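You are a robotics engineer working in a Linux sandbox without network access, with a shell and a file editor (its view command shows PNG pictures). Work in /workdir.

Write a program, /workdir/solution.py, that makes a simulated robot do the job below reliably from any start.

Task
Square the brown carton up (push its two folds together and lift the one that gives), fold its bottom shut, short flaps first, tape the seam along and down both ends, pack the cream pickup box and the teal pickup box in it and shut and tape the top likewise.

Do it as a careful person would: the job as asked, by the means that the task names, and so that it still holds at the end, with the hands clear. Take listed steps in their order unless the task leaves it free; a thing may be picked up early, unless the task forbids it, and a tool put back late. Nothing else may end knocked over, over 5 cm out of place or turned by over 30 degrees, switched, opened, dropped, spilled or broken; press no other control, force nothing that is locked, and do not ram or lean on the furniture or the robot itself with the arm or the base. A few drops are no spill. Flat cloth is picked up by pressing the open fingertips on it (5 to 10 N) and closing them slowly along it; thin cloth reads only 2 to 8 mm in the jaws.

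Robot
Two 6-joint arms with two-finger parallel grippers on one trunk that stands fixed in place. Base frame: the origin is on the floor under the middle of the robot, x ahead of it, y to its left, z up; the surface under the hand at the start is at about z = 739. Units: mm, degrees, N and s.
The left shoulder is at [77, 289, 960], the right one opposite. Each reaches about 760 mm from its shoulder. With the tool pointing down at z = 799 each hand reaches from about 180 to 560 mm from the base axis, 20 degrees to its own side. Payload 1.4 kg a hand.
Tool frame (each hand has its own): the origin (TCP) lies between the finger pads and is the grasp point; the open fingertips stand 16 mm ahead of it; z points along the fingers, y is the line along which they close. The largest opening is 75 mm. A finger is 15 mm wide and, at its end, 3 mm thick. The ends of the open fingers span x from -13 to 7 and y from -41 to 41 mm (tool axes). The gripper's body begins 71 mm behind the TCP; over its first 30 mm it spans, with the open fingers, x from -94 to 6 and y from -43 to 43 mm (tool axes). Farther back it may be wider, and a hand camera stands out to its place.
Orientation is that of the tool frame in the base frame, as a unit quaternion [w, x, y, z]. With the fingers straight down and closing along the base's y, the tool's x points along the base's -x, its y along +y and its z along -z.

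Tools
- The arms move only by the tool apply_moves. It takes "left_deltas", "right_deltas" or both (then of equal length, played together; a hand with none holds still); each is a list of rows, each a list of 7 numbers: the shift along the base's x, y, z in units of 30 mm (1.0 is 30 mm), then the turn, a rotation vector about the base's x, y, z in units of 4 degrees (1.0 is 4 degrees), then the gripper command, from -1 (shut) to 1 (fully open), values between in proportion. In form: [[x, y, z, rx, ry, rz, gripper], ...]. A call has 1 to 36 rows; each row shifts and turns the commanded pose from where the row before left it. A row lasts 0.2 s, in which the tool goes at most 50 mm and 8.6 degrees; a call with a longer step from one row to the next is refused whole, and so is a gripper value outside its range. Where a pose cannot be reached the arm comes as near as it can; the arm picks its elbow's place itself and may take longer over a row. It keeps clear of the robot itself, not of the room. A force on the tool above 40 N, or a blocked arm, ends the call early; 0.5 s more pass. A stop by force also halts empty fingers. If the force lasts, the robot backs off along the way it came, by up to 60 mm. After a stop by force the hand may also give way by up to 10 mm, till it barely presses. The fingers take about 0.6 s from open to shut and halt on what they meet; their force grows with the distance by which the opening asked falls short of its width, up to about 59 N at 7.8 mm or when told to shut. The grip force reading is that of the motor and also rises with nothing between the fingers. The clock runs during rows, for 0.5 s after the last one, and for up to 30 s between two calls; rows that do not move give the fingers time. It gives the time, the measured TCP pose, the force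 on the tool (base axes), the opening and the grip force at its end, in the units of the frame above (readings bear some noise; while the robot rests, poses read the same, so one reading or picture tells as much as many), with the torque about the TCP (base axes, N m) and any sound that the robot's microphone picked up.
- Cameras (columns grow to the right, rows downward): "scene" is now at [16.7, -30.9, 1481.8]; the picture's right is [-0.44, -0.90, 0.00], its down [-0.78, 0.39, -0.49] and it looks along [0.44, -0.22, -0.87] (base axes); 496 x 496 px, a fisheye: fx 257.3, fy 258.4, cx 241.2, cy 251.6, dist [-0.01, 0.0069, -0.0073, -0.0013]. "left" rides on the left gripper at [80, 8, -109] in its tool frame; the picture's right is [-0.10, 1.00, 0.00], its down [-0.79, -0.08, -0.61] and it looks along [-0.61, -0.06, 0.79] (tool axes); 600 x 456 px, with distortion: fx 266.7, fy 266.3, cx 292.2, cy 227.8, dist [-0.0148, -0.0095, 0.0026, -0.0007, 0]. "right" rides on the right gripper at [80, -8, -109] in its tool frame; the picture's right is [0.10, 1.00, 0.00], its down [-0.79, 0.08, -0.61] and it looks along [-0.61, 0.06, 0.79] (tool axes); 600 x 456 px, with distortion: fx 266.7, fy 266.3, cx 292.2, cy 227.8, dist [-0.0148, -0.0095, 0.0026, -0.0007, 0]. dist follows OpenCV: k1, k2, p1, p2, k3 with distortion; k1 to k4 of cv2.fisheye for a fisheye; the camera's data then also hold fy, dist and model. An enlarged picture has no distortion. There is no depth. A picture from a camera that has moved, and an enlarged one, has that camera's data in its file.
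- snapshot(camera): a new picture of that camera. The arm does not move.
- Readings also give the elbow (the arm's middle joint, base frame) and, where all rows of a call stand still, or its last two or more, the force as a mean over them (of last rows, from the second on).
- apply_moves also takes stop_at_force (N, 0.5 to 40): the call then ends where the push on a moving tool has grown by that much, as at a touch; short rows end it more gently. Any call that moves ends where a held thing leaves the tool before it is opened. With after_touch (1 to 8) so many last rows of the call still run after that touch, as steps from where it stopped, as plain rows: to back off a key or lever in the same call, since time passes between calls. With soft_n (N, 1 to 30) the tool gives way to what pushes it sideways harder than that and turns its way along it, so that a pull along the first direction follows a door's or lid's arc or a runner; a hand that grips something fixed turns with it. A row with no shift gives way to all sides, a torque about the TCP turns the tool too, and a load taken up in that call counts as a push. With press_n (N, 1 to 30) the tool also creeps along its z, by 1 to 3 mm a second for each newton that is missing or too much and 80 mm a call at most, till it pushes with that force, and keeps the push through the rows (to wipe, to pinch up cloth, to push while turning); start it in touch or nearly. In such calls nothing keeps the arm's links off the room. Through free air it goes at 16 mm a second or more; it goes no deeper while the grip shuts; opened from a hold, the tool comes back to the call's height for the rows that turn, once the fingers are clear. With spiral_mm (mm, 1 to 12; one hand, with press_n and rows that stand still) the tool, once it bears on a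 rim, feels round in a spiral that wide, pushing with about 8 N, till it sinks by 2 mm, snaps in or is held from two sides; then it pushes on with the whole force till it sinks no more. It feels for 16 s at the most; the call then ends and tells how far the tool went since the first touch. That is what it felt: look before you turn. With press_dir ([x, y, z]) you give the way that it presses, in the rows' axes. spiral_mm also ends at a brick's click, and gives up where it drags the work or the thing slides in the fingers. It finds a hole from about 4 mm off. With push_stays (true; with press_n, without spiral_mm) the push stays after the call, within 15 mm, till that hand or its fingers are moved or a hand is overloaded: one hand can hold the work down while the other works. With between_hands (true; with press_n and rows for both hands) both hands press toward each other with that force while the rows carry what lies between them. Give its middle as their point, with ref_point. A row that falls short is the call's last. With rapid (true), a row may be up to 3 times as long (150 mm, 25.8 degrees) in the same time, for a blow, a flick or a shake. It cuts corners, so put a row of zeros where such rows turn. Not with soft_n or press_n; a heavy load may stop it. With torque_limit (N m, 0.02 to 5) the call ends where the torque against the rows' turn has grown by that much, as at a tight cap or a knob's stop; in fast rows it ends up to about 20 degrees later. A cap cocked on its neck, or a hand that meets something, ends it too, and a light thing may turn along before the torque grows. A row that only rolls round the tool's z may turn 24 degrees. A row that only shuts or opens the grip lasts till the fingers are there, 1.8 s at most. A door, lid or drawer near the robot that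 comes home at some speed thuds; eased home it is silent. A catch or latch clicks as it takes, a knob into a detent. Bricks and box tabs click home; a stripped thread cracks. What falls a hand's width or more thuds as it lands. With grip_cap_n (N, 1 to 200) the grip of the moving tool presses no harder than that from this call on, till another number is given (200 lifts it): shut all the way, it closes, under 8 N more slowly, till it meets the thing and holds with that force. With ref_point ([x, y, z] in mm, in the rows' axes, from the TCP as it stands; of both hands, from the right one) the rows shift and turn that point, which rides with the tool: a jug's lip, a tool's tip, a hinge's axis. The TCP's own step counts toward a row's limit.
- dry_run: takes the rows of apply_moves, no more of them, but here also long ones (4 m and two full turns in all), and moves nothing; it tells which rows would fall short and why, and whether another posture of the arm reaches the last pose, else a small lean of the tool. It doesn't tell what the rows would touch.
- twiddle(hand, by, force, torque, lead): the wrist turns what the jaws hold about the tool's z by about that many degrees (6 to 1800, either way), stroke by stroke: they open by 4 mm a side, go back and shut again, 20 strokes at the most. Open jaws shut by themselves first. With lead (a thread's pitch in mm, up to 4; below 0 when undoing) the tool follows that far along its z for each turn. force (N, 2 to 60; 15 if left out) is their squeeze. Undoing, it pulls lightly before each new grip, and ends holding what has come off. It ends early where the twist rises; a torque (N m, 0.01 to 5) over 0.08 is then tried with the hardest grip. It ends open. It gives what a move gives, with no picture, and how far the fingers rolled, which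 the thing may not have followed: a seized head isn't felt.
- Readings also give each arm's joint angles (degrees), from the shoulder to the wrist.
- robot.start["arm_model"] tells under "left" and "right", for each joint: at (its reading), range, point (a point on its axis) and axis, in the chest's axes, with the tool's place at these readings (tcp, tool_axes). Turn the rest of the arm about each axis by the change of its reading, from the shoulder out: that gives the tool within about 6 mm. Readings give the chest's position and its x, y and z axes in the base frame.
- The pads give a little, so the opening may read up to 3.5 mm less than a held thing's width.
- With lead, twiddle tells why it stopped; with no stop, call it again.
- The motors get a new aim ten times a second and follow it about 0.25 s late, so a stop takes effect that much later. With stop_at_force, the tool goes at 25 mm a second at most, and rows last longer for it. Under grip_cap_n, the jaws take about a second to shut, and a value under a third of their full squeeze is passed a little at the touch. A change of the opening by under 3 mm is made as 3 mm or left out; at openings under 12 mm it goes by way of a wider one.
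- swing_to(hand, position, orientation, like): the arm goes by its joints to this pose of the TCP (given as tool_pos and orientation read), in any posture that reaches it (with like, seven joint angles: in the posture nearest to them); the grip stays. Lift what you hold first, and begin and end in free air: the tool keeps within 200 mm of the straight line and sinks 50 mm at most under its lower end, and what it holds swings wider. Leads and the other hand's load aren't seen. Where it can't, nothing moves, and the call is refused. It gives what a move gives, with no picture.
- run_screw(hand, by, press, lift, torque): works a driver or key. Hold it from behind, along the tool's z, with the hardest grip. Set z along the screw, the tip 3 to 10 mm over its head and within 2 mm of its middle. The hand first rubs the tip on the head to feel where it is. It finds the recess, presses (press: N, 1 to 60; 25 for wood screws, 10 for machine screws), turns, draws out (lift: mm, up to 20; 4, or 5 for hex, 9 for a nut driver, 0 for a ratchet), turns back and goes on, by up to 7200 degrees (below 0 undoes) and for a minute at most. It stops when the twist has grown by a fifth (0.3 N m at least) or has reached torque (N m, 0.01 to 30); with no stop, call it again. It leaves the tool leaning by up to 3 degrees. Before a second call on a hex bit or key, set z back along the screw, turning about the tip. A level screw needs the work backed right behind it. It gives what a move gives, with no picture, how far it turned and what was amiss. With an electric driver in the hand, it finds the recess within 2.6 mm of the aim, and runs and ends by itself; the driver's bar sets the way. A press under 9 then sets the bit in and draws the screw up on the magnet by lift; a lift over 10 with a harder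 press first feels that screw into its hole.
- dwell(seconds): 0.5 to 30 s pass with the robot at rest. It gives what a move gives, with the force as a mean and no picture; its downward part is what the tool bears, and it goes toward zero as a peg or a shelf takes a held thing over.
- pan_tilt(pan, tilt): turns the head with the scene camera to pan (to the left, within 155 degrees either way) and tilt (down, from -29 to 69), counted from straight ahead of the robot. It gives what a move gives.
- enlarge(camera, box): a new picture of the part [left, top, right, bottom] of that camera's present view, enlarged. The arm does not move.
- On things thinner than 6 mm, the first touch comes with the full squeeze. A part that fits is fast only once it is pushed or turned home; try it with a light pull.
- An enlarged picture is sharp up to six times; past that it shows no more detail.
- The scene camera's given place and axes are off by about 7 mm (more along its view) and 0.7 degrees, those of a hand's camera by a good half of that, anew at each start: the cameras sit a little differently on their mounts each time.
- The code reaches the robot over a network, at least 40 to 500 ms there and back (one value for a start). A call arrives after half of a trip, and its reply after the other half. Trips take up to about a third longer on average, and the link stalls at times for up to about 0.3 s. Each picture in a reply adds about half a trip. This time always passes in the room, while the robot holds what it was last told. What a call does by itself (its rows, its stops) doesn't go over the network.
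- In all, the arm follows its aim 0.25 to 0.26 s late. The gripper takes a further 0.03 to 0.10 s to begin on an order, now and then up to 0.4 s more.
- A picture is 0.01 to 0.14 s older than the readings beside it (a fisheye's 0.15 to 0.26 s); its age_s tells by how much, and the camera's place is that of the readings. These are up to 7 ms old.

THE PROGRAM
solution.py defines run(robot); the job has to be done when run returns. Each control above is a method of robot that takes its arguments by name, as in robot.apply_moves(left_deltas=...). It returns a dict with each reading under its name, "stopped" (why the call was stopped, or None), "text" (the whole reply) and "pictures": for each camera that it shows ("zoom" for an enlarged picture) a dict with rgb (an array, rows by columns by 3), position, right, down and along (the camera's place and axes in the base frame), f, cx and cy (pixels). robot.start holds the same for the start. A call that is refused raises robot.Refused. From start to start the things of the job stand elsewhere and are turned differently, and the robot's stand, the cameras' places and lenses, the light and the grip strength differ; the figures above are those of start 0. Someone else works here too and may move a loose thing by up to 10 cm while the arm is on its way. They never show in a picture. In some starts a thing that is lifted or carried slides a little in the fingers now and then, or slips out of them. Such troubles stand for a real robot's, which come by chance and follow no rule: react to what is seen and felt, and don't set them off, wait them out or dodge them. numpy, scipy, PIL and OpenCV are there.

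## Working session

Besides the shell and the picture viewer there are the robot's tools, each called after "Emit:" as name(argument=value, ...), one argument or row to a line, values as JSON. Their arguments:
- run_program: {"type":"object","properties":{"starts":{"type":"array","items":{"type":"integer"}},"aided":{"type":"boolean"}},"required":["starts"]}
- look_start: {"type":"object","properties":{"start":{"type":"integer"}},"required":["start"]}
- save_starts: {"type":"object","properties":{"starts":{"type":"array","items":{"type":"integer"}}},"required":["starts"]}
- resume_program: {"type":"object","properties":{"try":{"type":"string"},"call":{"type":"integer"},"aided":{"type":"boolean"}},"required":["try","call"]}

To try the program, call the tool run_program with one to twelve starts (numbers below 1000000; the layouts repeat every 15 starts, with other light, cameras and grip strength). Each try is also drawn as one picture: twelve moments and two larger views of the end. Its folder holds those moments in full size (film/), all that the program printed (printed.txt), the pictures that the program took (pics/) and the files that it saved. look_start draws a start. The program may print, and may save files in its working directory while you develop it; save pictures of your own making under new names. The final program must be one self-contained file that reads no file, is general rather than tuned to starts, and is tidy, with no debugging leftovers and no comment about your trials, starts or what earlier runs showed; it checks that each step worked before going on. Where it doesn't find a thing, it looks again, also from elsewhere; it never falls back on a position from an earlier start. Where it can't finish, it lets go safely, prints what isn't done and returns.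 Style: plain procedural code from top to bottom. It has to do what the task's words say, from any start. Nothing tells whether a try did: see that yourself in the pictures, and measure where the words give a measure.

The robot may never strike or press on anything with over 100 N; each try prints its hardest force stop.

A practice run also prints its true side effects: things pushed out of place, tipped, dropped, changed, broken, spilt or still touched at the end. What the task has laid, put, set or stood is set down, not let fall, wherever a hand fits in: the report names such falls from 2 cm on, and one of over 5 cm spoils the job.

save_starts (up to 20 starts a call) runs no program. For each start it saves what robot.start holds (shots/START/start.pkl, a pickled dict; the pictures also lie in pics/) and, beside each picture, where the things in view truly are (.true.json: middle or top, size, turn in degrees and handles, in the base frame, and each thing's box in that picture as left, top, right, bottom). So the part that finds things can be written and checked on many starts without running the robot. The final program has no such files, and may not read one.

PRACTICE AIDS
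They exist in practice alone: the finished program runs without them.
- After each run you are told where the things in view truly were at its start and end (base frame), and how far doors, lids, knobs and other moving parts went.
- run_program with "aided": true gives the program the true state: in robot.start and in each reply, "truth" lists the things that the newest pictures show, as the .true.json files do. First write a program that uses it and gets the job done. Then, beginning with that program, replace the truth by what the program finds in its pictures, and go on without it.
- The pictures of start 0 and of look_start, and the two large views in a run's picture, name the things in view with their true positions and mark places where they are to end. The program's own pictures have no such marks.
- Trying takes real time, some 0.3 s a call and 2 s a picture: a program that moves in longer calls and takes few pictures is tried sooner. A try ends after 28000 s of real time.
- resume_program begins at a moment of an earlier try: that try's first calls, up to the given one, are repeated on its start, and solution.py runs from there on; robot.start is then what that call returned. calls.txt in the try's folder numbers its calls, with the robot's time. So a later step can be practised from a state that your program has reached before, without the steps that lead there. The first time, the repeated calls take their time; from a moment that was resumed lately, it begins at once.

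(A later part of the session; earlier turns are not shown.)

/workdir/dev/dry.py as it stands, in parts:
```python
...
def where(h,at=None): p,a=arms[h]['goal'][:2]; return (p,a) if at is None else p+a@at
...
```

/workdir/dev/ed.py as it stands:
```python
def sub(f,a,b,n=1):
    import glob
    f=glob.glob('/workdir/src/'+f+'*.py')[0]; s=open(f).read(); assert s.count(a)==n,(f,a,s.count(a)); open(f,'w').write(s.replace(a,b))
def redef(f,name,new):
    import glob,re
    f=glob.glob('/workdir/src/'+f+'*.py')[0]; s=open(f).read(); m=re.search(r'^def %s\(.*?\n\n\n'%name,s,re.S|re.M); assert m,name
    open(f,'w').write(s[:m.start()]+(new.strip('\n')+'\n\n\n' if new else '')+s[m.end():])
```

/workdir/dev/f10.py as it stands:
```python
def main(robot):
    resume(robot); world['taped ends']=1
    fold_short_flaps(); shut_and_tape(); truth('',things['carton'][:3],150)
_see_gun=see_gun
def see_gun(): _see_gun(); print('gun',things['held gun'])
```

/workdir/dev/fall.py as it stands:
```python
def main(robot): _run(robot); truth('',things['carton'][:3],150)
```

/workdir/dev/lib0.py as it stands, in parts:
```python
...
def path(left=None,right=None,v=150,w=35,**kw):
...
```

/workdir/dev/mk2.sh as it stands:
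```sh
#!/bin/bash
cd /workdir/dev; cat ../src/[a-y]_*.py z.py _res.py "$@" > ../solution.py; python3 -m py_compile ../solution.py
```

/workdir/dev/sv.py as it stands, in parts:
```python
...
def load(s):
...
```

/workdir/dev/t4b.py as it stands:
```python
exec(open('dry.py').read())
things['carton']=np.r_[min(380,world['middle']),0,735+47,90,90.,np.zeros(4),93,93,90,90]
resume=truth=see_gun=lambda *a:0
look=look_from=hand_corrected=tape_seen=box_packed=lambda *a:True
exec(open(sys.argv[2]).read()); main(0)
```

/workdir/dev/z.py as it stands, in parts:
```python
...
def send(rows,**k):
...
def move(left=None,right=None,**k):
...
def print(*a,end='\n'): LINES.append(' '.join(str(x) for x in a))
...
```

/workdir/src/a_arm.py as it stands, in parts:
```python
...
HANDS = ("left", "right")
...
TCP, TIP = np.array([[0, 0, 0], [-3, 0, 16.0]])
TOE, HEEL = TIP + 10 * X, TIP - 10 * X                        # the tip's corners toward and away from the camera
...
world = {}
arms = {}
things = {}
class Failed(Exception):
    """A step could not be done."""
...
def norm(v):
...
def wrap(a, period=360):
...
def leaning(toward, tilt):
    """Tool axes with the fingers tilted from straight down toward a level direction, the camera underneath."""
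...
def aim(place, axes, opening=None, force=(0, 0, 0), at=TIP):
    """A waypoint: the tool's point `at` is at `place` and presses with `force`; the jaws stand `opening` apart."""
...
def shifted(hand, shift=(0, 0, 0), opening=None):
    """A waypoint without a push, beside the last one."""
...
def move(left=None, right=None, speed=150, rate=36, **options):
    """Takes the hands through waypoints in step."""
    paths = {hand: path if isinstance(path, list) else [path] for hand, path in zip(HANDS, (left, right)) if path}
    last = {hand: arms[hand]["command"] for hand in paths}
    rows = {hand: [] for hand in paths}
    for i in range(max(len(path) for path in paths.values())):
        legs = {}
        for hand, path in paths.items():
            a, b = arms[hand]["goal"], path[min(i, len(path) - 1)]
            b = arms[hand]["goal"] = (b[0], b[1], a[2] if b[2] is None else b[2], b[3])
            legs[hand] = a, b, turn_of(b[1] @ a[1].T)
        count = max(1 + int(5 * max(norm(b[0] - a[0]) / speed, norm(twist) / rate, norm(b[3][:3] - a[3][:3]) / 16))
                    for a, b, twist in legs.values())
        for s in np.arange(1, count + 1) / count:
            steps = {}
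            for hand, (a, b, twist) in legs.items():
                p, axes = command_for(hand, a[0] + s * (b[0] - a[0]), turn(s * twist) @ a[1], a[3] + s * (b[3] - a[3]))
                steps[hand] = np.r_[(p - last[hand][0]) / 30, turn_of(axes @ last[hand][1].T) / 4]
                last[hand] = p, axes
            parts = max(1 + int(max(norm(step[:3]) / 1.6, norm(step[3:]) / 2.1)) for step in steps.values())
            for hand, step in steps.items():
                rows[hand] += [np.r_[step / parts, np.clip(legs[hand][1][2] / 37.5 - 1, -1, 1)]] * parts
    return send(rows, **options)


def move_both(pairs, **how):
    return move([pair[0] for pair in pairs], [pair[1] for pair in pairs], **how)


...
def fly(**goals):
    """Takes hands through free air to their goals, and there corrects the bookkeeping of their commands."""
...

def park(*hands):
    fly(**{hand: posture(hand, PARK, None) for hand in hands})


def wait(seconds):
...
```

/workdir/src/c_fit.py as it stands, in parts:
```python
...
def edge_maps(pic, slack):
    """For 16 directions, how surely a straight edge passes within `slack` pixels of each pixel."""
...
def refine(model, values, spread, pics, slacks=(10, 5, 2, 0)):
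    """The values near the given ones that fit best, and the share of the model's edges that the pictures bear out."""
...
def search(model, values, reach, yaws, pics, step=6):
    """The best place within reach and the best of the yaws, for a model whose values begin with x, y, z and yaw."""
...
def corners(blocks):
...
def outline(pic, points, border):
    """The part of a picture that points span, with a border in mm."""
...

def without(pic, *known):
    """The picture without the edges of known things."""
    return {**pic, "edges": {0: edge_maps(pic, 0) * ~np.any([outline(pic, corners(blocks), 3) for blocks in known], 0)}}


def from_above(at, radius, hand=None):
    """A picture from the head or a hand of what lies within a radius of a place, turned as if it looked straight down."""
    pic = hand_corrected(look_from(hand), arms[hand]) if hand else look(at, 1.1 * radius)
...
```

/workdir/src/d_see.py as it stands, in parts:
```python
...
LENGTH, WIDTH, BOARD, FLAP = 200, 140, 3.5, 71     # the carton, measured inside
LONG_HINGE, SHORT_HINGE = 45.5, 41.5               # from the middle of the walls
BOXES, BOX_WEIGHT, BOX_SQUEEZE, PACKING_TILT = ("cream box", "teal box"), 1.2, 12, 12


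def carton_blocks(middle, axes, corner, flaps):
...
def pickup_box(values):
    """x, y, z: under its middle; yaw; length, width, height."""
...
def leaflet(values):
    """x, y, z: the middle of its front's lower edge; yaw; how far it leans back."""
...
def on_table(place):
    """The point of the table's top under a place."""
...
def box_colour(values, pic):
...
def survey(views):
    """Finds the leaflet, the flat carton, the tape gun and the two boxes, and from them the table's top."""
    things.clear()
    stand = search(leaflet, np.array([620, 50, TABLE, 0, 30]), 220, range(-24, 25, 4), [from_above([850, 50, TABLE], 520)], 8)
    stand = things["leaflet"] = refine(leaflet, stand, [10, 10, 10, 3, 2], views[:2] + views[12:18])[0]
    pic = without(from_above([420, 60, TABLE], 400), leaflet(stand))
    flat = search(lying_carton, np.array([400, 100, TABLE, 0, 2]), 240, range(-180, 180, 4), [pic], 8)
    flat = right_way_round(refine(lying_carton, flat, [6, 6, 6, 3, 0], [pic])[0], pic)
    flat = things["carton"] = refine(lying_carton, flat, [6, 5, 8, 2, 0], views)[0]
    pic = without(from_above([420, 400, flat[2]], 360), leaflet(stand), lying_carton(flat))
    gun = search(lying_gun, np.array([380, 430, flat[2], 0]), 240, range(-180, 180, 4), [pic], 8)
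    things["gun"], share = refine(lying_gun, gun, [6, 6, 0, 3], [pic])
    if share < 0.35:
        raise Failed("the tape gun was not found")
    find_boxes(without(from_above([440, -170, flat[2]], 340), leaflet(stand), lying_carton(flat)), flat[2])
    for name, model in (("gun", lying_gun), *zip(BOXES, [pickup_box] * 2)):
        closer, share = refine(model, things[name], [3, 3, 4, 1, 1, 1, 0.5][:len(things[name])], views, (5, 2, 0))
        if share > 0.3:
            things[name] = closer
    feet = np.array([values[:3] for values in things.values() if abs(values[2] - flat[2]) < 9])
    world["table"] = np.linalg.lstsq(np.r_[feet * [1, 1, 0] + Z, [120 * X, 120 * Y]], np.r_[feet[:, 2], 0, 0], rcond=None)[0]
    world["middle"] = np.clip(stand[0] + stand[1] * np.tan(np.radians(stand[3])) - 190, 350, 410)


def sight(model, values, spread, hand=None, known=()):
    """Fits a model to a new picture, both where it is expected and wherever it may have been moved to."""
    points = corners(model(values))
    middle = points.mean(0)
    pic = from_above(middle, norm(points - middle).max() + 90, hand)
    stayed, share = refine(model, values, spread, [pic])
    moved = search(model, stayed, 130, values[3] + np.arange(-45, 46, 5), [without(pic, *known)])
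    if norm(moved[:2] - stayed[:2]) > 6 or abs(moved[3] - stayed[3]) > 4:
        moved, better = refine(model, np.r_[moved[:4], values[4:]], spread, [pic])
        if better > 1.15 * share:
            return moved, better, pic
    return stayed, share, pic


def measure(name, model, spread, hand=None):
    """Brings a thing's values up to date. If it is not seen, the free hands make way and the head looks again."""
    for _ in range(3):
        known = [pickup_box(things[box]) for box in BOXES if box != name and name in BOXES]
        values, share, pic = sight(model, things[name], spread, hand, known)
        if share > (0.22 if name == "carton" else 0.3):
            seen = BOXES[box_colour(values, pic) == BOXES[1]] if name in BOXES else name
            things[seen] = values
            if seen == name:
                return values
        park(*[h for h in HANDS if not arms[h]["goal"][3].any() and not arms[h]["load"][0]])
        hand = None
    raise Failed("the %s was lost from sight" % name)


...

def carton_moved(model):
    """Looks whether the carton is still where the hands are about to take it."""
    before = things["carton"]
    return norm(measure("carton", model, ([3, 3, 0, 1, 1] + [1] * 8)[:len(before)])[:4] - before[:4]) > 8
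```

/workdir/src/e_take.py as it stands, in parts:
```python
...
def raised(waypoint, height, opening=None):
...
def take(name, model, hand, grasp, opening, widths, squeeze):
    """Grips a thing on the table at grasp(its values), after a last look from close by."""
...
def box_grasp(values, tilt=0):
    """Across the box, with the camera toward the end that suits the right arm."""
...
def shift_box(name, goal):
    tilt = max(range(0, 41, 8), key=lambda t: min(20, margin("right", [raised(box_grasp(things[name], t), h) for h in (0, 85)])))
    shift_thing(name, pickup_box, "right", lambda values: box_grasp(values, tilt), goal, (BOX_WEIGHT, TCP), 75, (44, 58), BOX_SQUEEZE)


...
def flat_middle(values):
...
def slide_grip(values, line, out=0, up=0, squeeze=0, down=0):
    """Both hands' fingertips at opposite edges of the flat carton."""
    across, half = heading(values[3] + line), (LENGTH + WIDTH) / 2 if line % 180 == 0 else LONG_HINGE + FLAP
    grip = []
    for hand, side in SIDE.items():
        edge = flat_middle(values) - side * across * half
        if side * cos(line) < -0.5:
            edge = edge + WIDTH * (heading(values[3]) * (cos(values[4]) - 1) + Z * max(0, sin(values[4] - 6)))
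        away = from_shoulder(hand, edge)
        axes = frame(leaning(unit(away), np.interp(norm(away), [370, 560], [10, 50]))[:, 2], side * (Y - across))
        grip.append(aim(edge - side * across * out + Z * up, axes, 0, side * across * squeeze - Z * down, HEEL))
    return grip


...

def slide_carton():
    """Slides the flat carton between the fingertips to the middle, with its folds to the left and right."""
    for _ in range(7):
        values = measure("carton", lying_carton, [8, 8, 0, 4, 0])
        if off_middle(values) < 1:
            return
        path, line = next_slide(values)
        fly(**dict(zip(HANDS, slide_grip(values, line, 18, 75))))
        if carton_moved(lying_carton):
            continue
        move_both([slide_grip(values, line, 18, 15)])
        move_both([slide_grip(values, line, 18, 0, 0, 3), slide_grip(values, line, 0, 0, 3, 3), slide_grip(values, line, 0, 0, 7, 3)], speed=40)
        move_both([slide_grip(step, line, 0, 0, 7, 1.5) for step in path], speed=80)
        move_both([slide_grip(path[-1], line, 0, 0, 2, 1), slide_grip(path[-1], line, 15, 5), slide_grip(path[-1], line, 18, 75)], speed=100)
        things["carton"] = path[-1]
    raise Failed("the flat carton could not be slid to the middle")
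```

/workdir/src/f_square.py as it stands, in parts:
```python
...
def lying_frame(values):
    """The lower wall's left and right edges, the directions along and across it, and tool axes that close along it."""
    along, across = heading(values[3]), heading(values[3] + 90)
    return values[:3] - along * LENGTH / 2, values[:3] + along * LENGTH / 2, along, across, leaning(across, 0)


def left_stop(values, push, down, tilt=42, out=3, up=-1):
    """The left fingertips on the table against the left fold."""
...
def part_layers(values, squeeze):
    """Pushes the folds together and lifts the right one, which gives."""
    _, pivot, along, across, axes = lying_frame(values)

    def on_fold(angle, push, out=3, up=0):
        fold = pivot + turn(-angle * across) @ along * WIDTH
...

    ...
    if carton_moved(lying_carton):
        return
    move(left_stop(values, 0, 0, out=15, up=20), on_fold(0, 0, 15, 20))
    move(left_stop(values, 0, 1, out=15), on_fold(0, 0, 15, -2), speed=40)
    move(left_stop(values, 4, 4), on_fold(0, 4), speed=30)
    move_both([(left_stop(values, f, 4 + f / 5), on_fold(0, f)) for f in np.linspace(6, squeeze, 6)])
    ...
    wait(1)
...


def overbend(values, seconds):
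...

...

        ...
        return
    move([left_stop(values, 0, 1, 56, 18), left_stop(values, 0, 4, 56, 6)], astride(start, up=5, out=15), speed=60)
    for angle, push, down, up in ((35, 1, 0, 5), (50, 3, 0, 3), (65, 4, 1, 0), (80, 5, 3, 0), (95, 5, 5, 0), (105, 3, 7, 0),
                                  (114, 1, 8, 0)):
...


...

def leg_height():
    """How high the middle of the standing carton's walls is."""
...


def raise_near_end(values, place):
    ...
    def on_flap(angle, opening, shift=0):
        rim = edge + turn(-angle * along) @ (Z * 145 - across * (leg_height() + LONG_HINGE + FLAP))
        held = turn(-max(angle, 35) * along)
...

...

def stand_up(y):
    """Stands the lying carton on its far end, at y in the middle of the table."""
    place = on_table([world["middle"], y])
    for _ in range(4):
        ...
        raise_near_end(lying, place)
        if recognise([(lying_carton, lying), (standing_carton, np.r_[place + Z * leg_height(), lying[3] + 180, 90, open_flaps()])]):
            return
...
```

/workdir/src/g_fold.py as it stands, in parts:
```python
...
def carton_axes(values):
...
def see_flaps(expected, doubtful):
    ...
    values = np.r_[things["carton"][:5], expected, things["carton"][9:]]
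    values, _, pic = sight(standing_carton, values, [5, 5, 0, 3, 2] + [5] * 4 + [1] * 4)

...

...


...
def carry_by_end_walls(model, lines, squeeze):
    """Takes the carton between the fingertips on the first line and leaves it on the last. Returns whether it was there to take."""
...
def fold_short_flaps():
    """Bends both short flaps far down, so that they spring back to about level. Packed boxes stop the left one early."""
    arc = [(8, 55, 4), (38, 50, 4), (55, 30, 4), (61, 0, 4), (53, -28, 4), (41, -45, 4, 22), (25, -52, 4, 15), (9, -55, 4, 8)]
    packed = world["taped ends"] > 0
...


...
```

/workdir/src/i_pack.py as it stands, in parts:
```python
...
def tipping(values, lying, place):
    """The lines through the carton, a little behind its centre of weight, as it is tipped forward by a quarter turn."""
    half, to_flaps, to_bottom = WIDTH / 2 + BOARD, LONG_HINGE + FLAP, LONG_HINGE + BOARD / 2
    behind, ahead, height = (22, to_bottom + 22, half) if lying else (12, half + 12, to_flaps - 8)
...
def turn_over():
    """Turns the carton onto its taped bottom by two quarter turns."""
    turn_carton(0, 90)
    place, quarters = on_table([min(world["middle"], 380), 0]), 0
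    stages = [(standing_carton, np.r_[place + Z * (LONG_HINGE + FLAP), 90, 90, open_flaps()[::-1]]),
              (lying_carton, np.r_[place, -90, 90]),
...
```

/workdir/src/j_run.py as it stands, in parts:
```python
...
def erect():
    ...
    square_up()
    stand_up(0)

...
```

```bash
cd /workdir/dev; python3 - <<'E'
from ed import *
sub('a_','''    return send(rows, **options)
''','''    if not send(rows, **options) and not world["reply"]["stopped"]:
        lead = max(paths, key=lambda hand: len(paths[hand]))
        passed = 1 + np.argmin([norm(waypoint[0] - where(lead)[0]) for waypoint in paths[lead]])
        if passed < len(paths[lead]):
            move(**{hand: path[passed:] or path[-1] for hand, path in paths.items()}, speed=speed, rate=rate, **options)
''')
sub('a_','"""Takes the hands through waypoints in step."""','"""Takes the hands through waypoints in step. After one that they cannot reach, they go on to the next."""')
sub('a_','''    return move([pair''','''    move([pair''')
sub('a_','''def park(*hands):
''','''def park(*hands):
    if world["reply"]["stopped"]:
        move(**{hand: shifted(hand, Z * 100) for hand in hands}, speed=80)
''')
redef('d_','sight','''
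def sight(model, values, spread, hand=None, known=()):
    """Fits a model to a new picture, both where it is expected and wherever near by it may have been moved to."""
    points = corners(model(values))
    middle = points.mean(0)
    pic = from_above(middle, norm(points - middle).max() + 90, hand)
    stayed, share = refine(model, values, spread, [pic])
    moved = search(model, stayed, 130, values[3] + np.arange(-45, 46, 5), [without(pic, *known)])
    if norm(moved[:2] - stayed[:2]) > 6 or abs(moved[3] - stayed[3]) > 4:
        moved, better = refine(model, np.r_[moved[:4], values[4:]], spread, [pic])
        if better > 1.15 * share:
            return moved, better, pic
    return stayed, share, pic


def seek(name, model, values, spread, hand=None):
    """Sights a thing where it is expected; if it is not plainly there, also where it seems to be on the whole table."""
    known = [pickup_box(things[box]) for box in BOXES if box != name and name in BOXES]
    near = sight(model, values, spread, hand, known)
    if near[1] > PLAIN[name]:
        return near
    middle = on_table([400, np.clip(values[1], -150, 300)])
    pic = without(from_above(middle, 440), leaflet(things["leaflet"]), *known)
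    guess = search(model, np.r_[middle[:2], values[2:]], 330, values[3] + np.arange(-90, 90, 6) * (1 + (name == "gun")), [pic], 7)
    if norm(guess[:4] - near[0][:4]) < 12 and not hand:
        return near
    return max(near, sight(model, guess, spread, None, known), key=lambda fit: fit[1])
''')
redef('d_','measure','''
def measure(name, model, spread, hand=None):
    """Brings a thing's values up to date. If it is not seen, the free hands make way and the head looks again."""
    for _ in range(3):
        values, share, pic = seek(name, model, things[name], spread, hand)
        if share > 0.8 * PLAIN[name]:
            seen = BOXES[box_colour(values, pic) == BOXES[1]] if name in BOXES else name
            things[seen] = values
            if seen == name:
                return values
        park(*[h for h in HANDS if not arms[h]["goal"][3].any() and not arms[h]["load"][0]])
        hand = None
    raise Failed("the %s was lost from sight" % name)
''')
sub('d_','''1.2, 12, 12
''','''1.2, 12, 12
PLAIN = {"carton": 0.32, "gun": 0.42, "cream box": 0.5, "teal box": 0.5}    # the share of its edges that shows in plain view
''')
redef('d_','carton_moved','''
def carton_moved(model):
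    """Looks whether the hands still stand as they should to the carton that they are about to take."""
    before, hands = things["carton"], where("right")[0]
    now = measure("carton", model, ([3, 3, 0, 1, 1] + [1] * 8)[:len(before)])
    return norm(now[:4] - before[:4]) + norm(where("right")[0] - hands) > 8
''')
redef('c_','without','''
def without(pic, *known):
    """The picture without the edges of the arms and of known things."""
    parts = [corners(blocks) for blocks in (*known, *np.array(pic["arms"])[:, None])]
    masks = [outline(pic, points, 3) for points in parts if ((points - pic["place"]) @ pic["axes"][:, 2]).min() > 20]
    return {**pic, "edges": {0: edge_maps(pic, 0) * ~np.any(masks, 0)}}
''')
sub('g_','values, _, pic = sight(standing_carton, values,','values, _, pic = seek("carton", standing_carton, values,')
sub('e_','''raised(box_grasp(things[name], t), h) for h in (0, 85)]''','''raised(box_grasp(values, t), 85) for values in (things[name], goal)]''')
sub('e_','''def slide_carton(''','''def touch_table(pair):
    """Lowers both hands' fingertips from just above the table till they press on it, and corrects their heights by that."""
    move_both([[raised(waypoint, -22) for waypoint in pair]], speed=12)
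    for hand, arm in arms.items():
        excess = min(where(hand, at + side * Y)[2] for at in (TOE, HEEL) for side in (-3, 3)) - on_table(where(hand, TIP))[2]
        if abs(excess) < 8:
            arm["stand"], arm["mount"] = arm["stand"] - Z * excess, arm["mount"] - [0, 0, excess, 0, 0, 0]
            arm["goal"] = raised(arm["goal"], -excess, 0)


def slide_carton(''')
sub('e_','''        move_both([slide_grip(values, line, 18, 15)])
        move_both([slide_grip(values, line, 18, 0, 0, 3), slide_grip(values, line, 0, 0, 3, 3), slide_grip(values, line, 0, 0, 7, 3)], speed=40)
        move_both([slide_grip(step, line, 0, 0, 7, 1.5) for step in path], speed=80)
''','''        touch_table(slide_grip(values, line, 18))
        move_both([slide_grip(values, line, *step) for step in ((18, 0, 0, 1), (0, 0, 3, 1), (0, 0, 7, 1))], speed=30)
        move_both([slide_grip(step, line, 0, 0, 7, 1) for step in path], speed=50)
''')
sub('e_','''    move_both([[raised(waypoint, -22) for waypoint in pair]], speed=12)
''','''    move_both([[raised(waypoint, 13) for waypoint in pair]], speed=100)
    move_both([[raised(waypoint, -9) for waypoint in pair]], speed=12)
''')
sub('e_','from just above the table till they press on it','to waypoints on the table till they press on it')
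sub('e_','edge = flat_middle(values) - side * across * half','edge = on_table(flat_middle(values) - side * across * half)')
sub('f_','''    move(left_stop(values, 0, 0, out=15, up=20), on_fold(0, 0, 15, 20))
    move(left_stop(values, 0, 1, out=15), on_fold(0, 0, 15, -2), speed=40)
''','''    touch_table((left_stop(values, 0, 0, out=15, up=2), on_fold(0, 0, 15, -3)))
    move(left_stop(values, 0, 1, out=15), on_fold(0, 0, 15), speed=30)
''')
sub('f_','''    return values[:3] - along * LENGTH / 2, values[:3] + along * LENGTH / 2, along''','''    return on_table(values[:3] - along * LENGTH / 2), on_table(values[:3] + along * LENGTH / 2), along''')
redef('f_','leg_height','')
sub('f_','leg_height() + LONG_HINGE + FLAP','2 * LEG')
sub('f_','(2 * LEG)','2 * LEG')
sub('f_','leg_height()','LEG',2)
sub('f_','''def stand_up(y):
    """Stands the lying carton on its far end, at y in the middle of the table."""
    place = on_table([world["middle"], y])''','''def work_place(y):
    return on_table([min(world["middle"], 385), y])


def stand_up():
    """Stands the lying carton on its far end."""
    place = work_place(0)''')
sub('f_','lying[3] + 180','wrap(lying[3] + 180)')
sub('j_','stand_up(0)','stand_up()')
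sub('d_','''LONG_HINGE, SHORT_HINGE = 45.5, 41.5               # from the middle of the walls
''','''LONG_HINGE, SHORT_HINGE, LEG = 45.5, 41.5, 116.5   # from the middle of the walls to the hinges and to the long flaps' edges
''')
sub('i_','LONG_HINGE + FLAP, LONG','LEG, LONG')
sub('i_','(LONG_HINGE + FLAP)','LEG')
sub('i_','on_table([min(world["middle"], 380), 0])','work_place(0)')
redef('g_','turn_carton','''
def carry_by_flaps(lines):
    """Takes the carton by its upright short flaps; while it is open at both ends, a squeeze would fold it flat again."""
    def astride(line, opening, up=0):
        along, across = carton_axes(line)
        return [aim(line[:3] + along * side * (LENGTH + BOARD) / 2 + Z * (85 + up), leaning(-across, 30), opening, at=TCP) for side in (1, -1)]

    fly(**dict(zip(HANDS, astride(lines[0], 40, 65))))
    if carton_moved(standing_carton):
        return False
    move_both([astride(lines[0], 40)] + [astride(lines[0], 0)] * 4 + [astride(line, 0) for line in lines], speed=60)
    move_both([astride(lines[-1], 40)] * 4 + [astride(lines[-1], 40, 65)])
    park(*HANDS)
    return True


def turn_carton(y, yaw, slack=18):
    """Carries the standing carton to y in the middle of the table, and turns it."""
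    for attempt in range(6):
        start, limp = things["carton"][:4], things["carton"][5:].max() < 60
        goal = np.r_[work_place(y)[:2], start[2], yaw + np.clip(yaw - start[3], -3, 3)]
        if norm(goal[:2] - start[:2]) < slack + 2 * attempt and abs(yaw - start[3]) < 2 + slack / 8 + attempt:
            return
        lines = [np.r_[start + s * (goal - start), 0] + [0, 0, 15 if 0 < s < 1 else 10, 0, 0] for s in np.linspace(0, 1, 7)]
        if carry_by_flaps(lines) if limp else carry_by_end_walls(standing_carton, lines, 9):
            things["carton"] = np.r_[goal, things["carton"][4:]]
            measure("carton", standing_carton, [6, 6, 0, 4, 2] + [2] * 8)
    raise Failed("the carton could not be turned")
''')
sub('g_','turn_carton(0, 90)','turn_carton(0, 90, 40)')
sub('g_','(53, -28, 4), (41, -45, 4, 22), (25, -52, 4, 15), (9, -55, 4, 8)','(53, -28, 4, 37), (41, -45, 4, 29), (25, -52, 4, 18), (9, -55, 4, 9)')
E
grep -n "without(" ../src/*.py | cut -c1-150; grep -n '"stopped"' ../src/*.py | cut -c1-100; python3 - <<'E'
import pickle
print([k for k in pickle.load(open('/workdir/shots/7/start.pkl','rb'))])
E
```

```text
../src/c_fit.py:103:def without(pic, *known):
../src/d_see.py:122:        pic = without(pic, pickup_box(box))
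../src/d_see.py:131:    pic = without(from_above([420, 60, TABLE], 400), leaflet(stand))
../src/d_see.py:135:    pic = without(from_above([420, 400, flat[2]], 360), leaflet(stand), lying_carton(flat))
../src/d_see.py:140:    find_boxes(without(from_above([440, -170, flat[2]], 340), leaflet(stand), lying_carton(flat)), flat[2])
../src/d_see.py:156:    moved = search(model, stayed, 130, values[3] + np.arange(-45, 46, 5), [without(pic, *known)])
../src/d_see.py:171:    pic = without(from_above(middle, 440), leaflet(things["leaflet"]), *known)
../src/a_arm.py:213:        cut = bool(reply["stopped"]) or "out of reach" in reply["text"] or "woul
../src/a_arm.py:220:                take_stock(hand, NO_PUSH if reply["stopped"] else arms[hand]["go
../src/a_arm.py:255:    if not send(rows, **options) and not world["reply"]["stopped"]:
../src/a_arm.py:289:    if world["reply"]["stopped"]:
['stopped', 'text', 'time', 'left_tool_pos', 'left_orientation', 'left_force', 'left_moment', 'left_finger_gap', 'left_gripper_force', 'left_joint angles', 'left_elbow', 'right_tool_pos', 'right_orientation', 'right_force', 'right_moment', 'right_finger_gap', 'right_gripper_force', 'right_joint angles', 'right_elbow', 'chest position', 'chest axes', 'head pan, tilt', 'pictures', 'arm_model']
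```

```bash
cd /workdir/dev; python3 - <<'E'
from ed import *
sub('f_','''    move([left_stop(values, 0, 1, 56, 18), left_stop(values, 0, 4, 56, 6)], astride(start, up=5, out=15), speed=60)
''','''    move(left_stop(values, 0, 0, 56, 18, 10), astride(start, up=5, out=15), speed=60)
    move(left=[left_stop(values, 0, 1, 56, 15), left_stop(values, 0, 4, 56, 6)], speed=15)
''')
sub('d_','''    world["middle"] =''','''    for values in things.values():
        values[:3] = on_table(values)
    world["middle"] =''')
E
./mk2.sh fall.py; python3 t4b.py 410 f10.py | sort -u | grep -v "'arms'" | cut -c1-200
```

```text
[('carry_by_end_walls', 48)] {'right carton': (6, 0)}
gun [0. 0. 0. 0.]
```

Emit:
run_program(
  starts=[0,1,2,3],
  aided=true,
)

```text
start 0: the program ran to its end; ended at 835 s after 377 calls; force stops 1, the hardest at 41 N; side effects: none; picture: runs/071_start0/film.png
truly, at the start (base frame, mm): cream pickup box middle [268.0, -190.0, 757.0], turned 6.0 degrees; brown carton inside top [262.0, 121.0, 812.0], turned -74.0 degrees; teal pickup box middle [415.0, -280.0, 757.0], turned 2.0 degrees; brown carton left wall middle [292.0, 161.0, 747.0], turned to 2.0 degrees (shut 90.0, open 0.0); brown carton left top flap middle [367.0, 182.0, 747.0], turned to 0.0 degrees (shut 90.0, open 0.0); brown carton front top flap middle [379.0, 154.0, 740.0], turned to 0.0 degrees (shut 90.0, open 0.0); brown carton left bottom flap middle [218.0, 140.0, 747.0], turned to 0.0 degrees (shut 90.0, open 0.0); brown carton front bottom flap middle [222.0, 110.0, 740.0], turned to 0.0 degrees (shut 90.0, open 0.0); brown carton back wall middle [338.0, -3.0, 749.0], turned to 178.0 degrees (shut 90.0, open 0.0); brown carton back top flap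 middle [417.0, 19.0, 749.0], turned to 0.0 degrees (shut 90.0, open 0.0); brown carton right wall middle [346.0, -32.0, 743.0], turned to 2.0 degrees (shut 90.0, open 0.0); brown carton right bottom flap middle [272.0, -53.0, 743.0], turned to -0.0 degrees (shut 90.0, open 0.0); brown carton back bottom flap middle [260.0, -25.0, 749.0], turned to 0.0 degrees (shut 90.0, open 0.0); brown carton right top flap middle [421.0, -11.0, 743.0], turned to -0.0 degrees (shut 90.0, open 0.0); carton leaflet middle [603.0, 64.0, 871.0], turned -92.0 degrees; green jack plug middle [474.0, -506.0, 781.0], turned -91.0 degrees
truly, at the end (base frame, mm): brown carton middle [430.0, -6.0, 786.0], turned -91.0 degrees; cream pickup box middle [266.0, -262.0, 757.0], turned 6.0 degrees; teal pickup box middle [415.0, -280.0, 757.0], turned 2.0 degrees; red tape gun middle [415.0, 419.0, 768.0], turned -30.0 degrees; green jack plug middle [474.0, -506.0, 781.0], turned -91.0 degrees; brown carton right top flap middle [356.0, -106.0, 864.0], turned to -0.0 degrees (shut 90.0, open 0.0); brown carton left top flap middle [360.0, 98.0, 864.0], turned to 0.0 degrees (shut 90.0, open 0.0); yellow jack plug middle [473.0, -566.0, 781.0], turned -91.0 degrees; brown carton right wall middle [356.0, -106.0, 786.0], turned to 90.2 degrees (shut 90.0, open 0.0); brown carton left wall middle [360.0, 98.0, 786.0], turned to 90.2 degrees (shut 90.0, open 0.0); red jack plug middle [472.0, -626.0, 781.0], turned -91.0 degrees; brown carton front top flap middle [430.0, -6.0, 867.0], turned to 0.9 degrees (shut 90.0, open 0.0); brown carton right bottom flap middle [357.0, -70.0, 748.0], turned to 95.3 degrees (shut 90.0, open 0.0); brown carton back top flap middle [287.0, -2.0, 867.0], turned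 to 0.5 degrees (shut 90.0, open 0.0); brown carton left bottom flap middle [359.0, 63.0, 747.0], turned to 94.6 degrees (shut 90.0, open 0.0); carton leaflet middle [603.0, 64.0, 871.0], turned -92.0 degrees
truly, parts that move: brown carton left wall turns from 90 (shut) to 0 (open) degrees: 2 at the start, 2 to 135 on the way, 90.2 at the end; brown carton left top flap turns from 90 (shut) to 0 (open) degrees: 0 at the start, 0 to 0 on the way, 0 at the end; brown carton front top flap turns from 90 (shut) to 0 (open) degrees: 0 at the start, -1.1 to 1.9 on the way, 0.9 at the end; brown carton left bottom flap turns from 90 (shut) to 0 (open) degrees: 0 at the start, 0 to 168.8 on the way, 94.6 at the end; brown carton front bottom flap turns from 90 (shut) to 0 (open) degrees: 0 at the start, 0 to 90.8 on the way, 90.7 at the end; brown carton back wall turns from 90 (shut) to 0 (open) degrees: 178 at the start, 45 to 178 on the way, 89.8 at the end; brown carton back top flap turns from 90 (shut) to 0 (open) degrees: 0 at the start, 0 to 5 on the way, 0.5 at the end; brown carton right wall turns from 90 (shut) to 0 (open) degrees: 2 at the start, 2 to 135 on the way, 90.2 at the end
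['Stopped, because the cream box could not be gripped. Not done: packing the boxes; shutting and taping its top; putting the tape gun back.']

start 1: the program ran to its end; ended at 500 s after 230 calls; force stops 1, the hardest at 47 N; side effects: none; picture: runs/071_start1/film.png
truly, at the start (base frame, mm): cream pickup box middle [241.0, -256.0, 761.0], turned 110.0 degrees; brown carton inside top [454.0, 36.0, 818.0], turned 178.0 degrees; teal pickup box middle [480.0, -298.0, 761.0], turned 63.0 degrees; red tape gun middle [420.0, 349.0, 773.0], turned -39.0 degrees; green jack plug middle [442.0, -525.0, 786.0], turned -95.0 degrees; yellow jack plug middle [437.0, -585.0, 786.0], turned -95.0 degrees; brown carton back bottom flap middle [316.0, 83.0, 755.0], turned to 0.0 degrees (shut 90.0, open 0.0); brown carton right bottom flap middle [285.0, 81.0, 749.0], turned to -0.0 degrees (shut 90.0, open 0.0); brown carton front bottom flap middle [455.0, 77.0, 746.0], turned to 0.0 degrees (shut 90.0, open 0.0); brown carton left bottom flap middle [485.0, 72.0, 753.0], turned to 0.0 degrees (shut 90.0, open 0.0)
truly, at the end (base frame, mm): brown carton middle [354.0, 115.0, 861.0], turned -144.0 degrees; cream pickup box middle [241.0, -256.0, 761.0], turned 110.0 degrees; brown carton inside top [396.0, 57.0, 901.0], turned -144.0 degrees; teal pickup box middle [480.0, -298.0, 761.0], turned 63.0 degrees; red tape gun middle [387.0, 438.0, 773.0], turned -32.0 degrees; green jack plug middle [442.0, -525.0, 786.0], turned -95.0 degrees; brown carton front bottom flap middle [375.0, 86.0, 906.0], turned to 90.7 degrees (shut 90.0, open 0.0); brown carton left bottom flap middle [449.0, 95.0, 899.0], turned to 96.6 degrees (shut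 90.0, open 0.0); brown carton left wall middle [478.0, 116.0, 861.0], turned to 89.1 degrees (shut 90.0, open 0.0); yellow jack plug middle [437.0, -585.0, 786.0], turned -95.0 degrees; brown carton front top flap middle [355.0, 114.0, 780.0], turned to 1.8 degrees (shut 90.0, open 0.0); brown carton back bottom flap middle [415.0, 26.0, 906.0], turned to 90.5 degrees (shut 90.0, open 0.0); red jack plug middle [432.0, -645.0, 786.0], turned -95.0 degrees; brown carton right bottom flap middle [342.0, 17.0, 900.0], turned to 94.5 degrees (shut 90.0, open 0.0); brown carton right wall middle [312.0, -3.0, 861.0], turned to 89.1 degrees (shut 90.0, open 0.0); brown carton back wall middle [436.0, -3.0, 861.0], turned to 90.9 degrees (shut 90.0, open 0.0)
truly, parts that move: brown carton back bottom flap turns from 90 (shut) to 0 (open) degrees: 0 at the start, -1.2 to 90.6 on the way, 90.5 at the end; brown carton right bottom flap turns from 90 (shut) to 0 (open) degrees: -0 at the start, -0.3 to 169 on the way, 94.5 at the end; brown carton front bottom flap turns from 90 (shut) to 0 (open) degrees: 0 at the start, 0 to 90.7 on the way, 90.7 at the end; brown carton left bottom flap turns from 90 (shut) to 0 (open) degrees: 0 at the start, 0 to 169.2 on the way, 96.6 at the end; brown carton back top flap turns from 90 (shut) to 0 (open) degrees: 0 at the start, 0 to 5.3 on the way, 0.6 at the end; brown carton front top flap turns from 90 (shut) to 0 (open) degrees: 0 at the start, -1.5 to 1.9 on the way, 1.8 at the end; brown carton left top flap turns from 90 (shut) to 0 (open) degrees: 0 at the start, 0 to 0 on the way, 0 at the end; brown carton right top flap turns from 90 (shut) to 0 (open) degrees: -0 at the start, -0.3 to -0 on the way, -0.1 at the end
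['Stopped, because the gun could not be gripped. Not done: shutting and taping its bottom; packing the boxes; shutting and taping its top; putting the tape gun back.']

start 2: the program ran to its end; ended at 833 s after 375 calls; force stops 0; side effects: none; picture: runs/071_start2/film.png
truly, at the start (base frame, mm): brown carton middle [443.0, 168.0, 743.0], turned -96.0 degrees; cream pickup box middle [421.0, -252.0, 760.0], turned -9.0 degrees; brown carton inside top [404.0, 172.0, 815.0], turned -96.0 degrees; teal pickup box middle [476.0, -116.0, 760.0], turned 0.0 degrees; red jack plug middle [631.0, -499.0, 784.0], turned -85.0 degrees; yellow jack plug middle [626.0, -439.0, 784.0], turned -85.0 degrees; red tape gun middle [449.0, 524.0, 771.0], turned 9.0 degrees; green jack plug middle [621.0, -380.0, 784.0], turned -85.0 degrees; brown carton left bottom flap middle [369.0, 206.0, 750.0], turned to 0.0 degrees (shut 90.0, open 0.0); brown carton front bottom flap middle [362.0, 176.0, 743.0], turned to 0.0 degrees (shut 90.0, open 0.0); brown carton left wall middle [446.0, 198.0, 750.0], turned to 2.0 degrees (shut 90.0, open 0.0)
truly, at the end (base frame, mm): brown carton middle [321.0, 115.0, 858.0], turned -145.0 degrees; cream pickup box middle [423.0, -296.0, 760.0], turned -9.0 degrees; brown carton inside top [362.0, 56.0, 898.0], turned -145.0 degrees; teal pickup box middle [555.0, -253.0, 760.0], turned 0.0 degrees; red tape gun middle [459.0, 471.0, 771.0], turned -35.0 degrees; brown carton front bottom flap middle [338.0, 91.0, 925.0], turned to 53.3 degrees (shut 90.0, open 0.0); brown carton left bottom flap middle [413.0, 93.0, 898.0], turned to 93.4 degrees (shut 90.0, open 0.0); brown carton left wall middle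 [443.0, 112.0, 858.0], turned to 87.2 degrees (shut 90.0, open 0.0); green jack plug middle [621.0, -380.0, 784.0], turned -85.0 degrees; brown carton front top flap middle [322.0, 114.0, 777.0], turned to 1.9 degrees (shut 90.0, open 0.0); brown carton left top flap middle [443.0, 112.0, 781.0], turned to 0.0 degrees (shut 90.0, open 0.0); yellow jack plug middle [626.0, -439.0, 784.0], turned -85.0 degrees; brown carton back bottom flap middle [382.0, 16.0, 925.0], turned to 53.2 degrees (shut 90.0, open 0.0); red jack plug middle [631.0, -499.0, 784.0], turned -85.0 degrees; brown carton right bottom flap middle [306.0, 15.0, 898.0], turned to 93.3 degrees (shut 90.0, open 0.0); brown carton back wall middle [398.0, -7.0, 858.0], turned to 92.8 degrees (shut 90.0, open 0.0)
truly, parts that move: brown carton left bottom flap turns from 90 (shut) to 0 (open) degrees: 0 at the start, 0 to 168.8 on the way, 93.4 at the end; brown carton front bottom flap turns from 90 (shut) to 0 (open) degrees: 0 at the start, 0 to 90.5 on the way, 53.3 at the end; brown carton left wall turns from 90 (shut) to 0 (open) degrees: 2 at the start, 2 to 135 on the way, 87.2 at the end; brown carton left top flap turns from 90 (shut) to 0 (open) degrees: 0 at the start, 0 to 0 on the way, 0 at the end; brown carton front top flap turns from 90 (shut) to 0 (open) degrees: 0 at the start, -4.5 to 6.5 on the way, 1.9 at the end; brown carton back bottom flap turns from 90 (shut) to 0 (open) degrees: 0 at the start, -1.3 to 90.5 on the way, 53.2 at the end; brown carton back wall turns from 90 (shut) to 0 (open) degrees: 178 at the start, 45 to 178 on the way, 92.8 at the end; brown carton right bottom flap turns from 90 (shut) to 0 (open) degrees: -0 at the start, -0 to 168.7 on the way, 93.3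 at the end
['Stopped, because the seam could not be taped. Not done: shutting and taping its bottom; packing the boxes; shutting and taping its top; putting the tape gun back.']

start 3: the program ran to its end; ended at 898 s after 337 calls; force stops 0; side effects: none; picture: runs/071_start3/film.png
truly, at the start (base frame, mm): cream pickup box middle [492.0, -196.0, 754.0], turned 138.0 degrees; brown carton inside top [461.0, 150.0, 811.0], turned -139.0 degrees; teal pickup box middle [496.0, -328.0, 754.0], turned -53.0 degrees; brown carton back bottom flap middle [328.0, 90.0, 748.0], turned to 0.0 degrees (shut 90.0, open 0.0); brown carton back wall middle [381.0, 29.0, 748.0], turned to 178.0 degrees (shut 90.0, open 0.0); brown carton front bottom flap middle [433.0, 182.0, 739.0], turned to 0.0 degrees (shut 90.0, open 0.0); brown carton left bottom flap middle [459.0, 199.0, 745.0], turned to 0.0 degrees (shut 90.0, open 0.0); brown carton back top flap middle [435.0, -33.0, 748.0], turned to 0.0 degrees (shut 90.0, open 0.0); brown carton right top flap middle [409.0, -49.0, 741.0], turned to -0.0 degrees (shut 90.0, open 0.0); brown carton left wall middle [510.0, 140.0, 745.0], turned to 2.0 degrees (shut 90.0, open 0.0); yellow jack plug middle [564.0, -523.0, 779.0], turned -84.0 degrees; green jack plug middle [558.0, -463.0, 779.0], turned -84.0 degrees; red jack plug middle [570.0, -582.0, 779.0], turned -84.0 degrees; brown carton front top flap middle [540.0, 59.0, 739.0], turned to 0.0 degrees (shut 90.0, open 0.0); brown carton left top flap middle [560.0, 82.0, 745.0], turned to 0.0 degrees (shut 90.0, open 0.0); red tape gun middle [347.0, 443.0, 766.0], turned -17.0 degrees
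truly, at the end (base frame, mm): brown carton middle [360.0, 127.0, 854.0], turned -146.0 degrees; cream pickup box middle [558.0, -258.0, 754.0], turned 137.0 degrees; brown carton inside top [401.0, 68.0, 893.0], turned -146.0 degrees; teal pickup box middle [496.0, -328.0, 754.0], turned -53.0 degrees; red tape gun middle [357.0, 438.0, 766.0], turned -26.0 degrees; brown carton front bottom flap middle [380.0, 98.0, 899.0], turned to 90.8 degrees (shut 90.0, open 0.0); brown carton left bottom flap middle [456.0, 106.0, 892.0], turned to 95.6 degrees (shut 90.0, open 0.0); brown carton left wall middle [485.0, 126.0, 854.0], turned to 90.7 degrees (shut 90.0, open 0.0); green jack plug middle [558.0, -463.0, 779.0], turned -84.0 degrees; yellow jack plug middle [564.0, -523.0, 779.0], turned -84.0 degrees; brown carton front top flap middle [361.0, 126.0, 772.0], turned to 1.9 degrees (shut 90.0, open 0.0); brown carton back bottom flap middle [423.0, 39.0, 899.0], turned to 90.6 degrees (shut 90.0, open 0.0); brown carton right bottom flap middle [346.0, 31.0, 891.0], turned to 97.7 degrees (shut 90.0, open 0.0); red jack plug middle [570.0, -582.0, 779.0], turned -84.0 degrees; brown carton right wall middle [318.0, 11.0, 854.0], turned to 90.7 degrees (shut 90.0, open 0.0); brown carton back wall middle [443.0, 10.0, 854.0], turned to 89.3 degrees (shut 90.0, open 0.0)
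truly, parts that move: brown carton back bottom flap turns from 90 (shut) to 0 (open) degrees: 0 at the start, -1.4 to 90.7 on the way, 90.6 at the end; brown carton back wall turns from 90 (shut) to 0 (open) degrees: 178 at the start, 45 to 178 on the way, 89.3 at the end; brown carton front bottom flap turns from 90 (shut) to 0 (open) degrees: 0 at the start, 0 to 90.8 on the way, 90.8 at the end; brown carton left bottom flap turns from 90 (shut) to 0 (open) degrees: 0 at the start, -0.7 to 169.4 on the way, 95.6 at the end; brown carton back top flap turns from 90 (shut) to 0 (open) degrees: 0 at the start, -0.1 to 4.5 on the way, -0.1 at the end; brown carton right top flap turns from 90 (shut) to 0 (open) degrees: -0 at the start, -0 to 0.2 on the way, 0.2 at the end; brown carton left wall turns from 90 (shut) to 0 (open) degrees: 2 at the start, 2 to 135 on the way, 90.7 at the end; brown carton front top flap turns from 90 (shut) to 0 (open) degrees: 0 at the start, -1.4 to 1.9 on the way, 1.9 at the end
['Stopped, because the seam could not be taped. Not done: shutting and taping its bottom; packing the boxes; shutting and taping its top; putting the tape gun back.']
```

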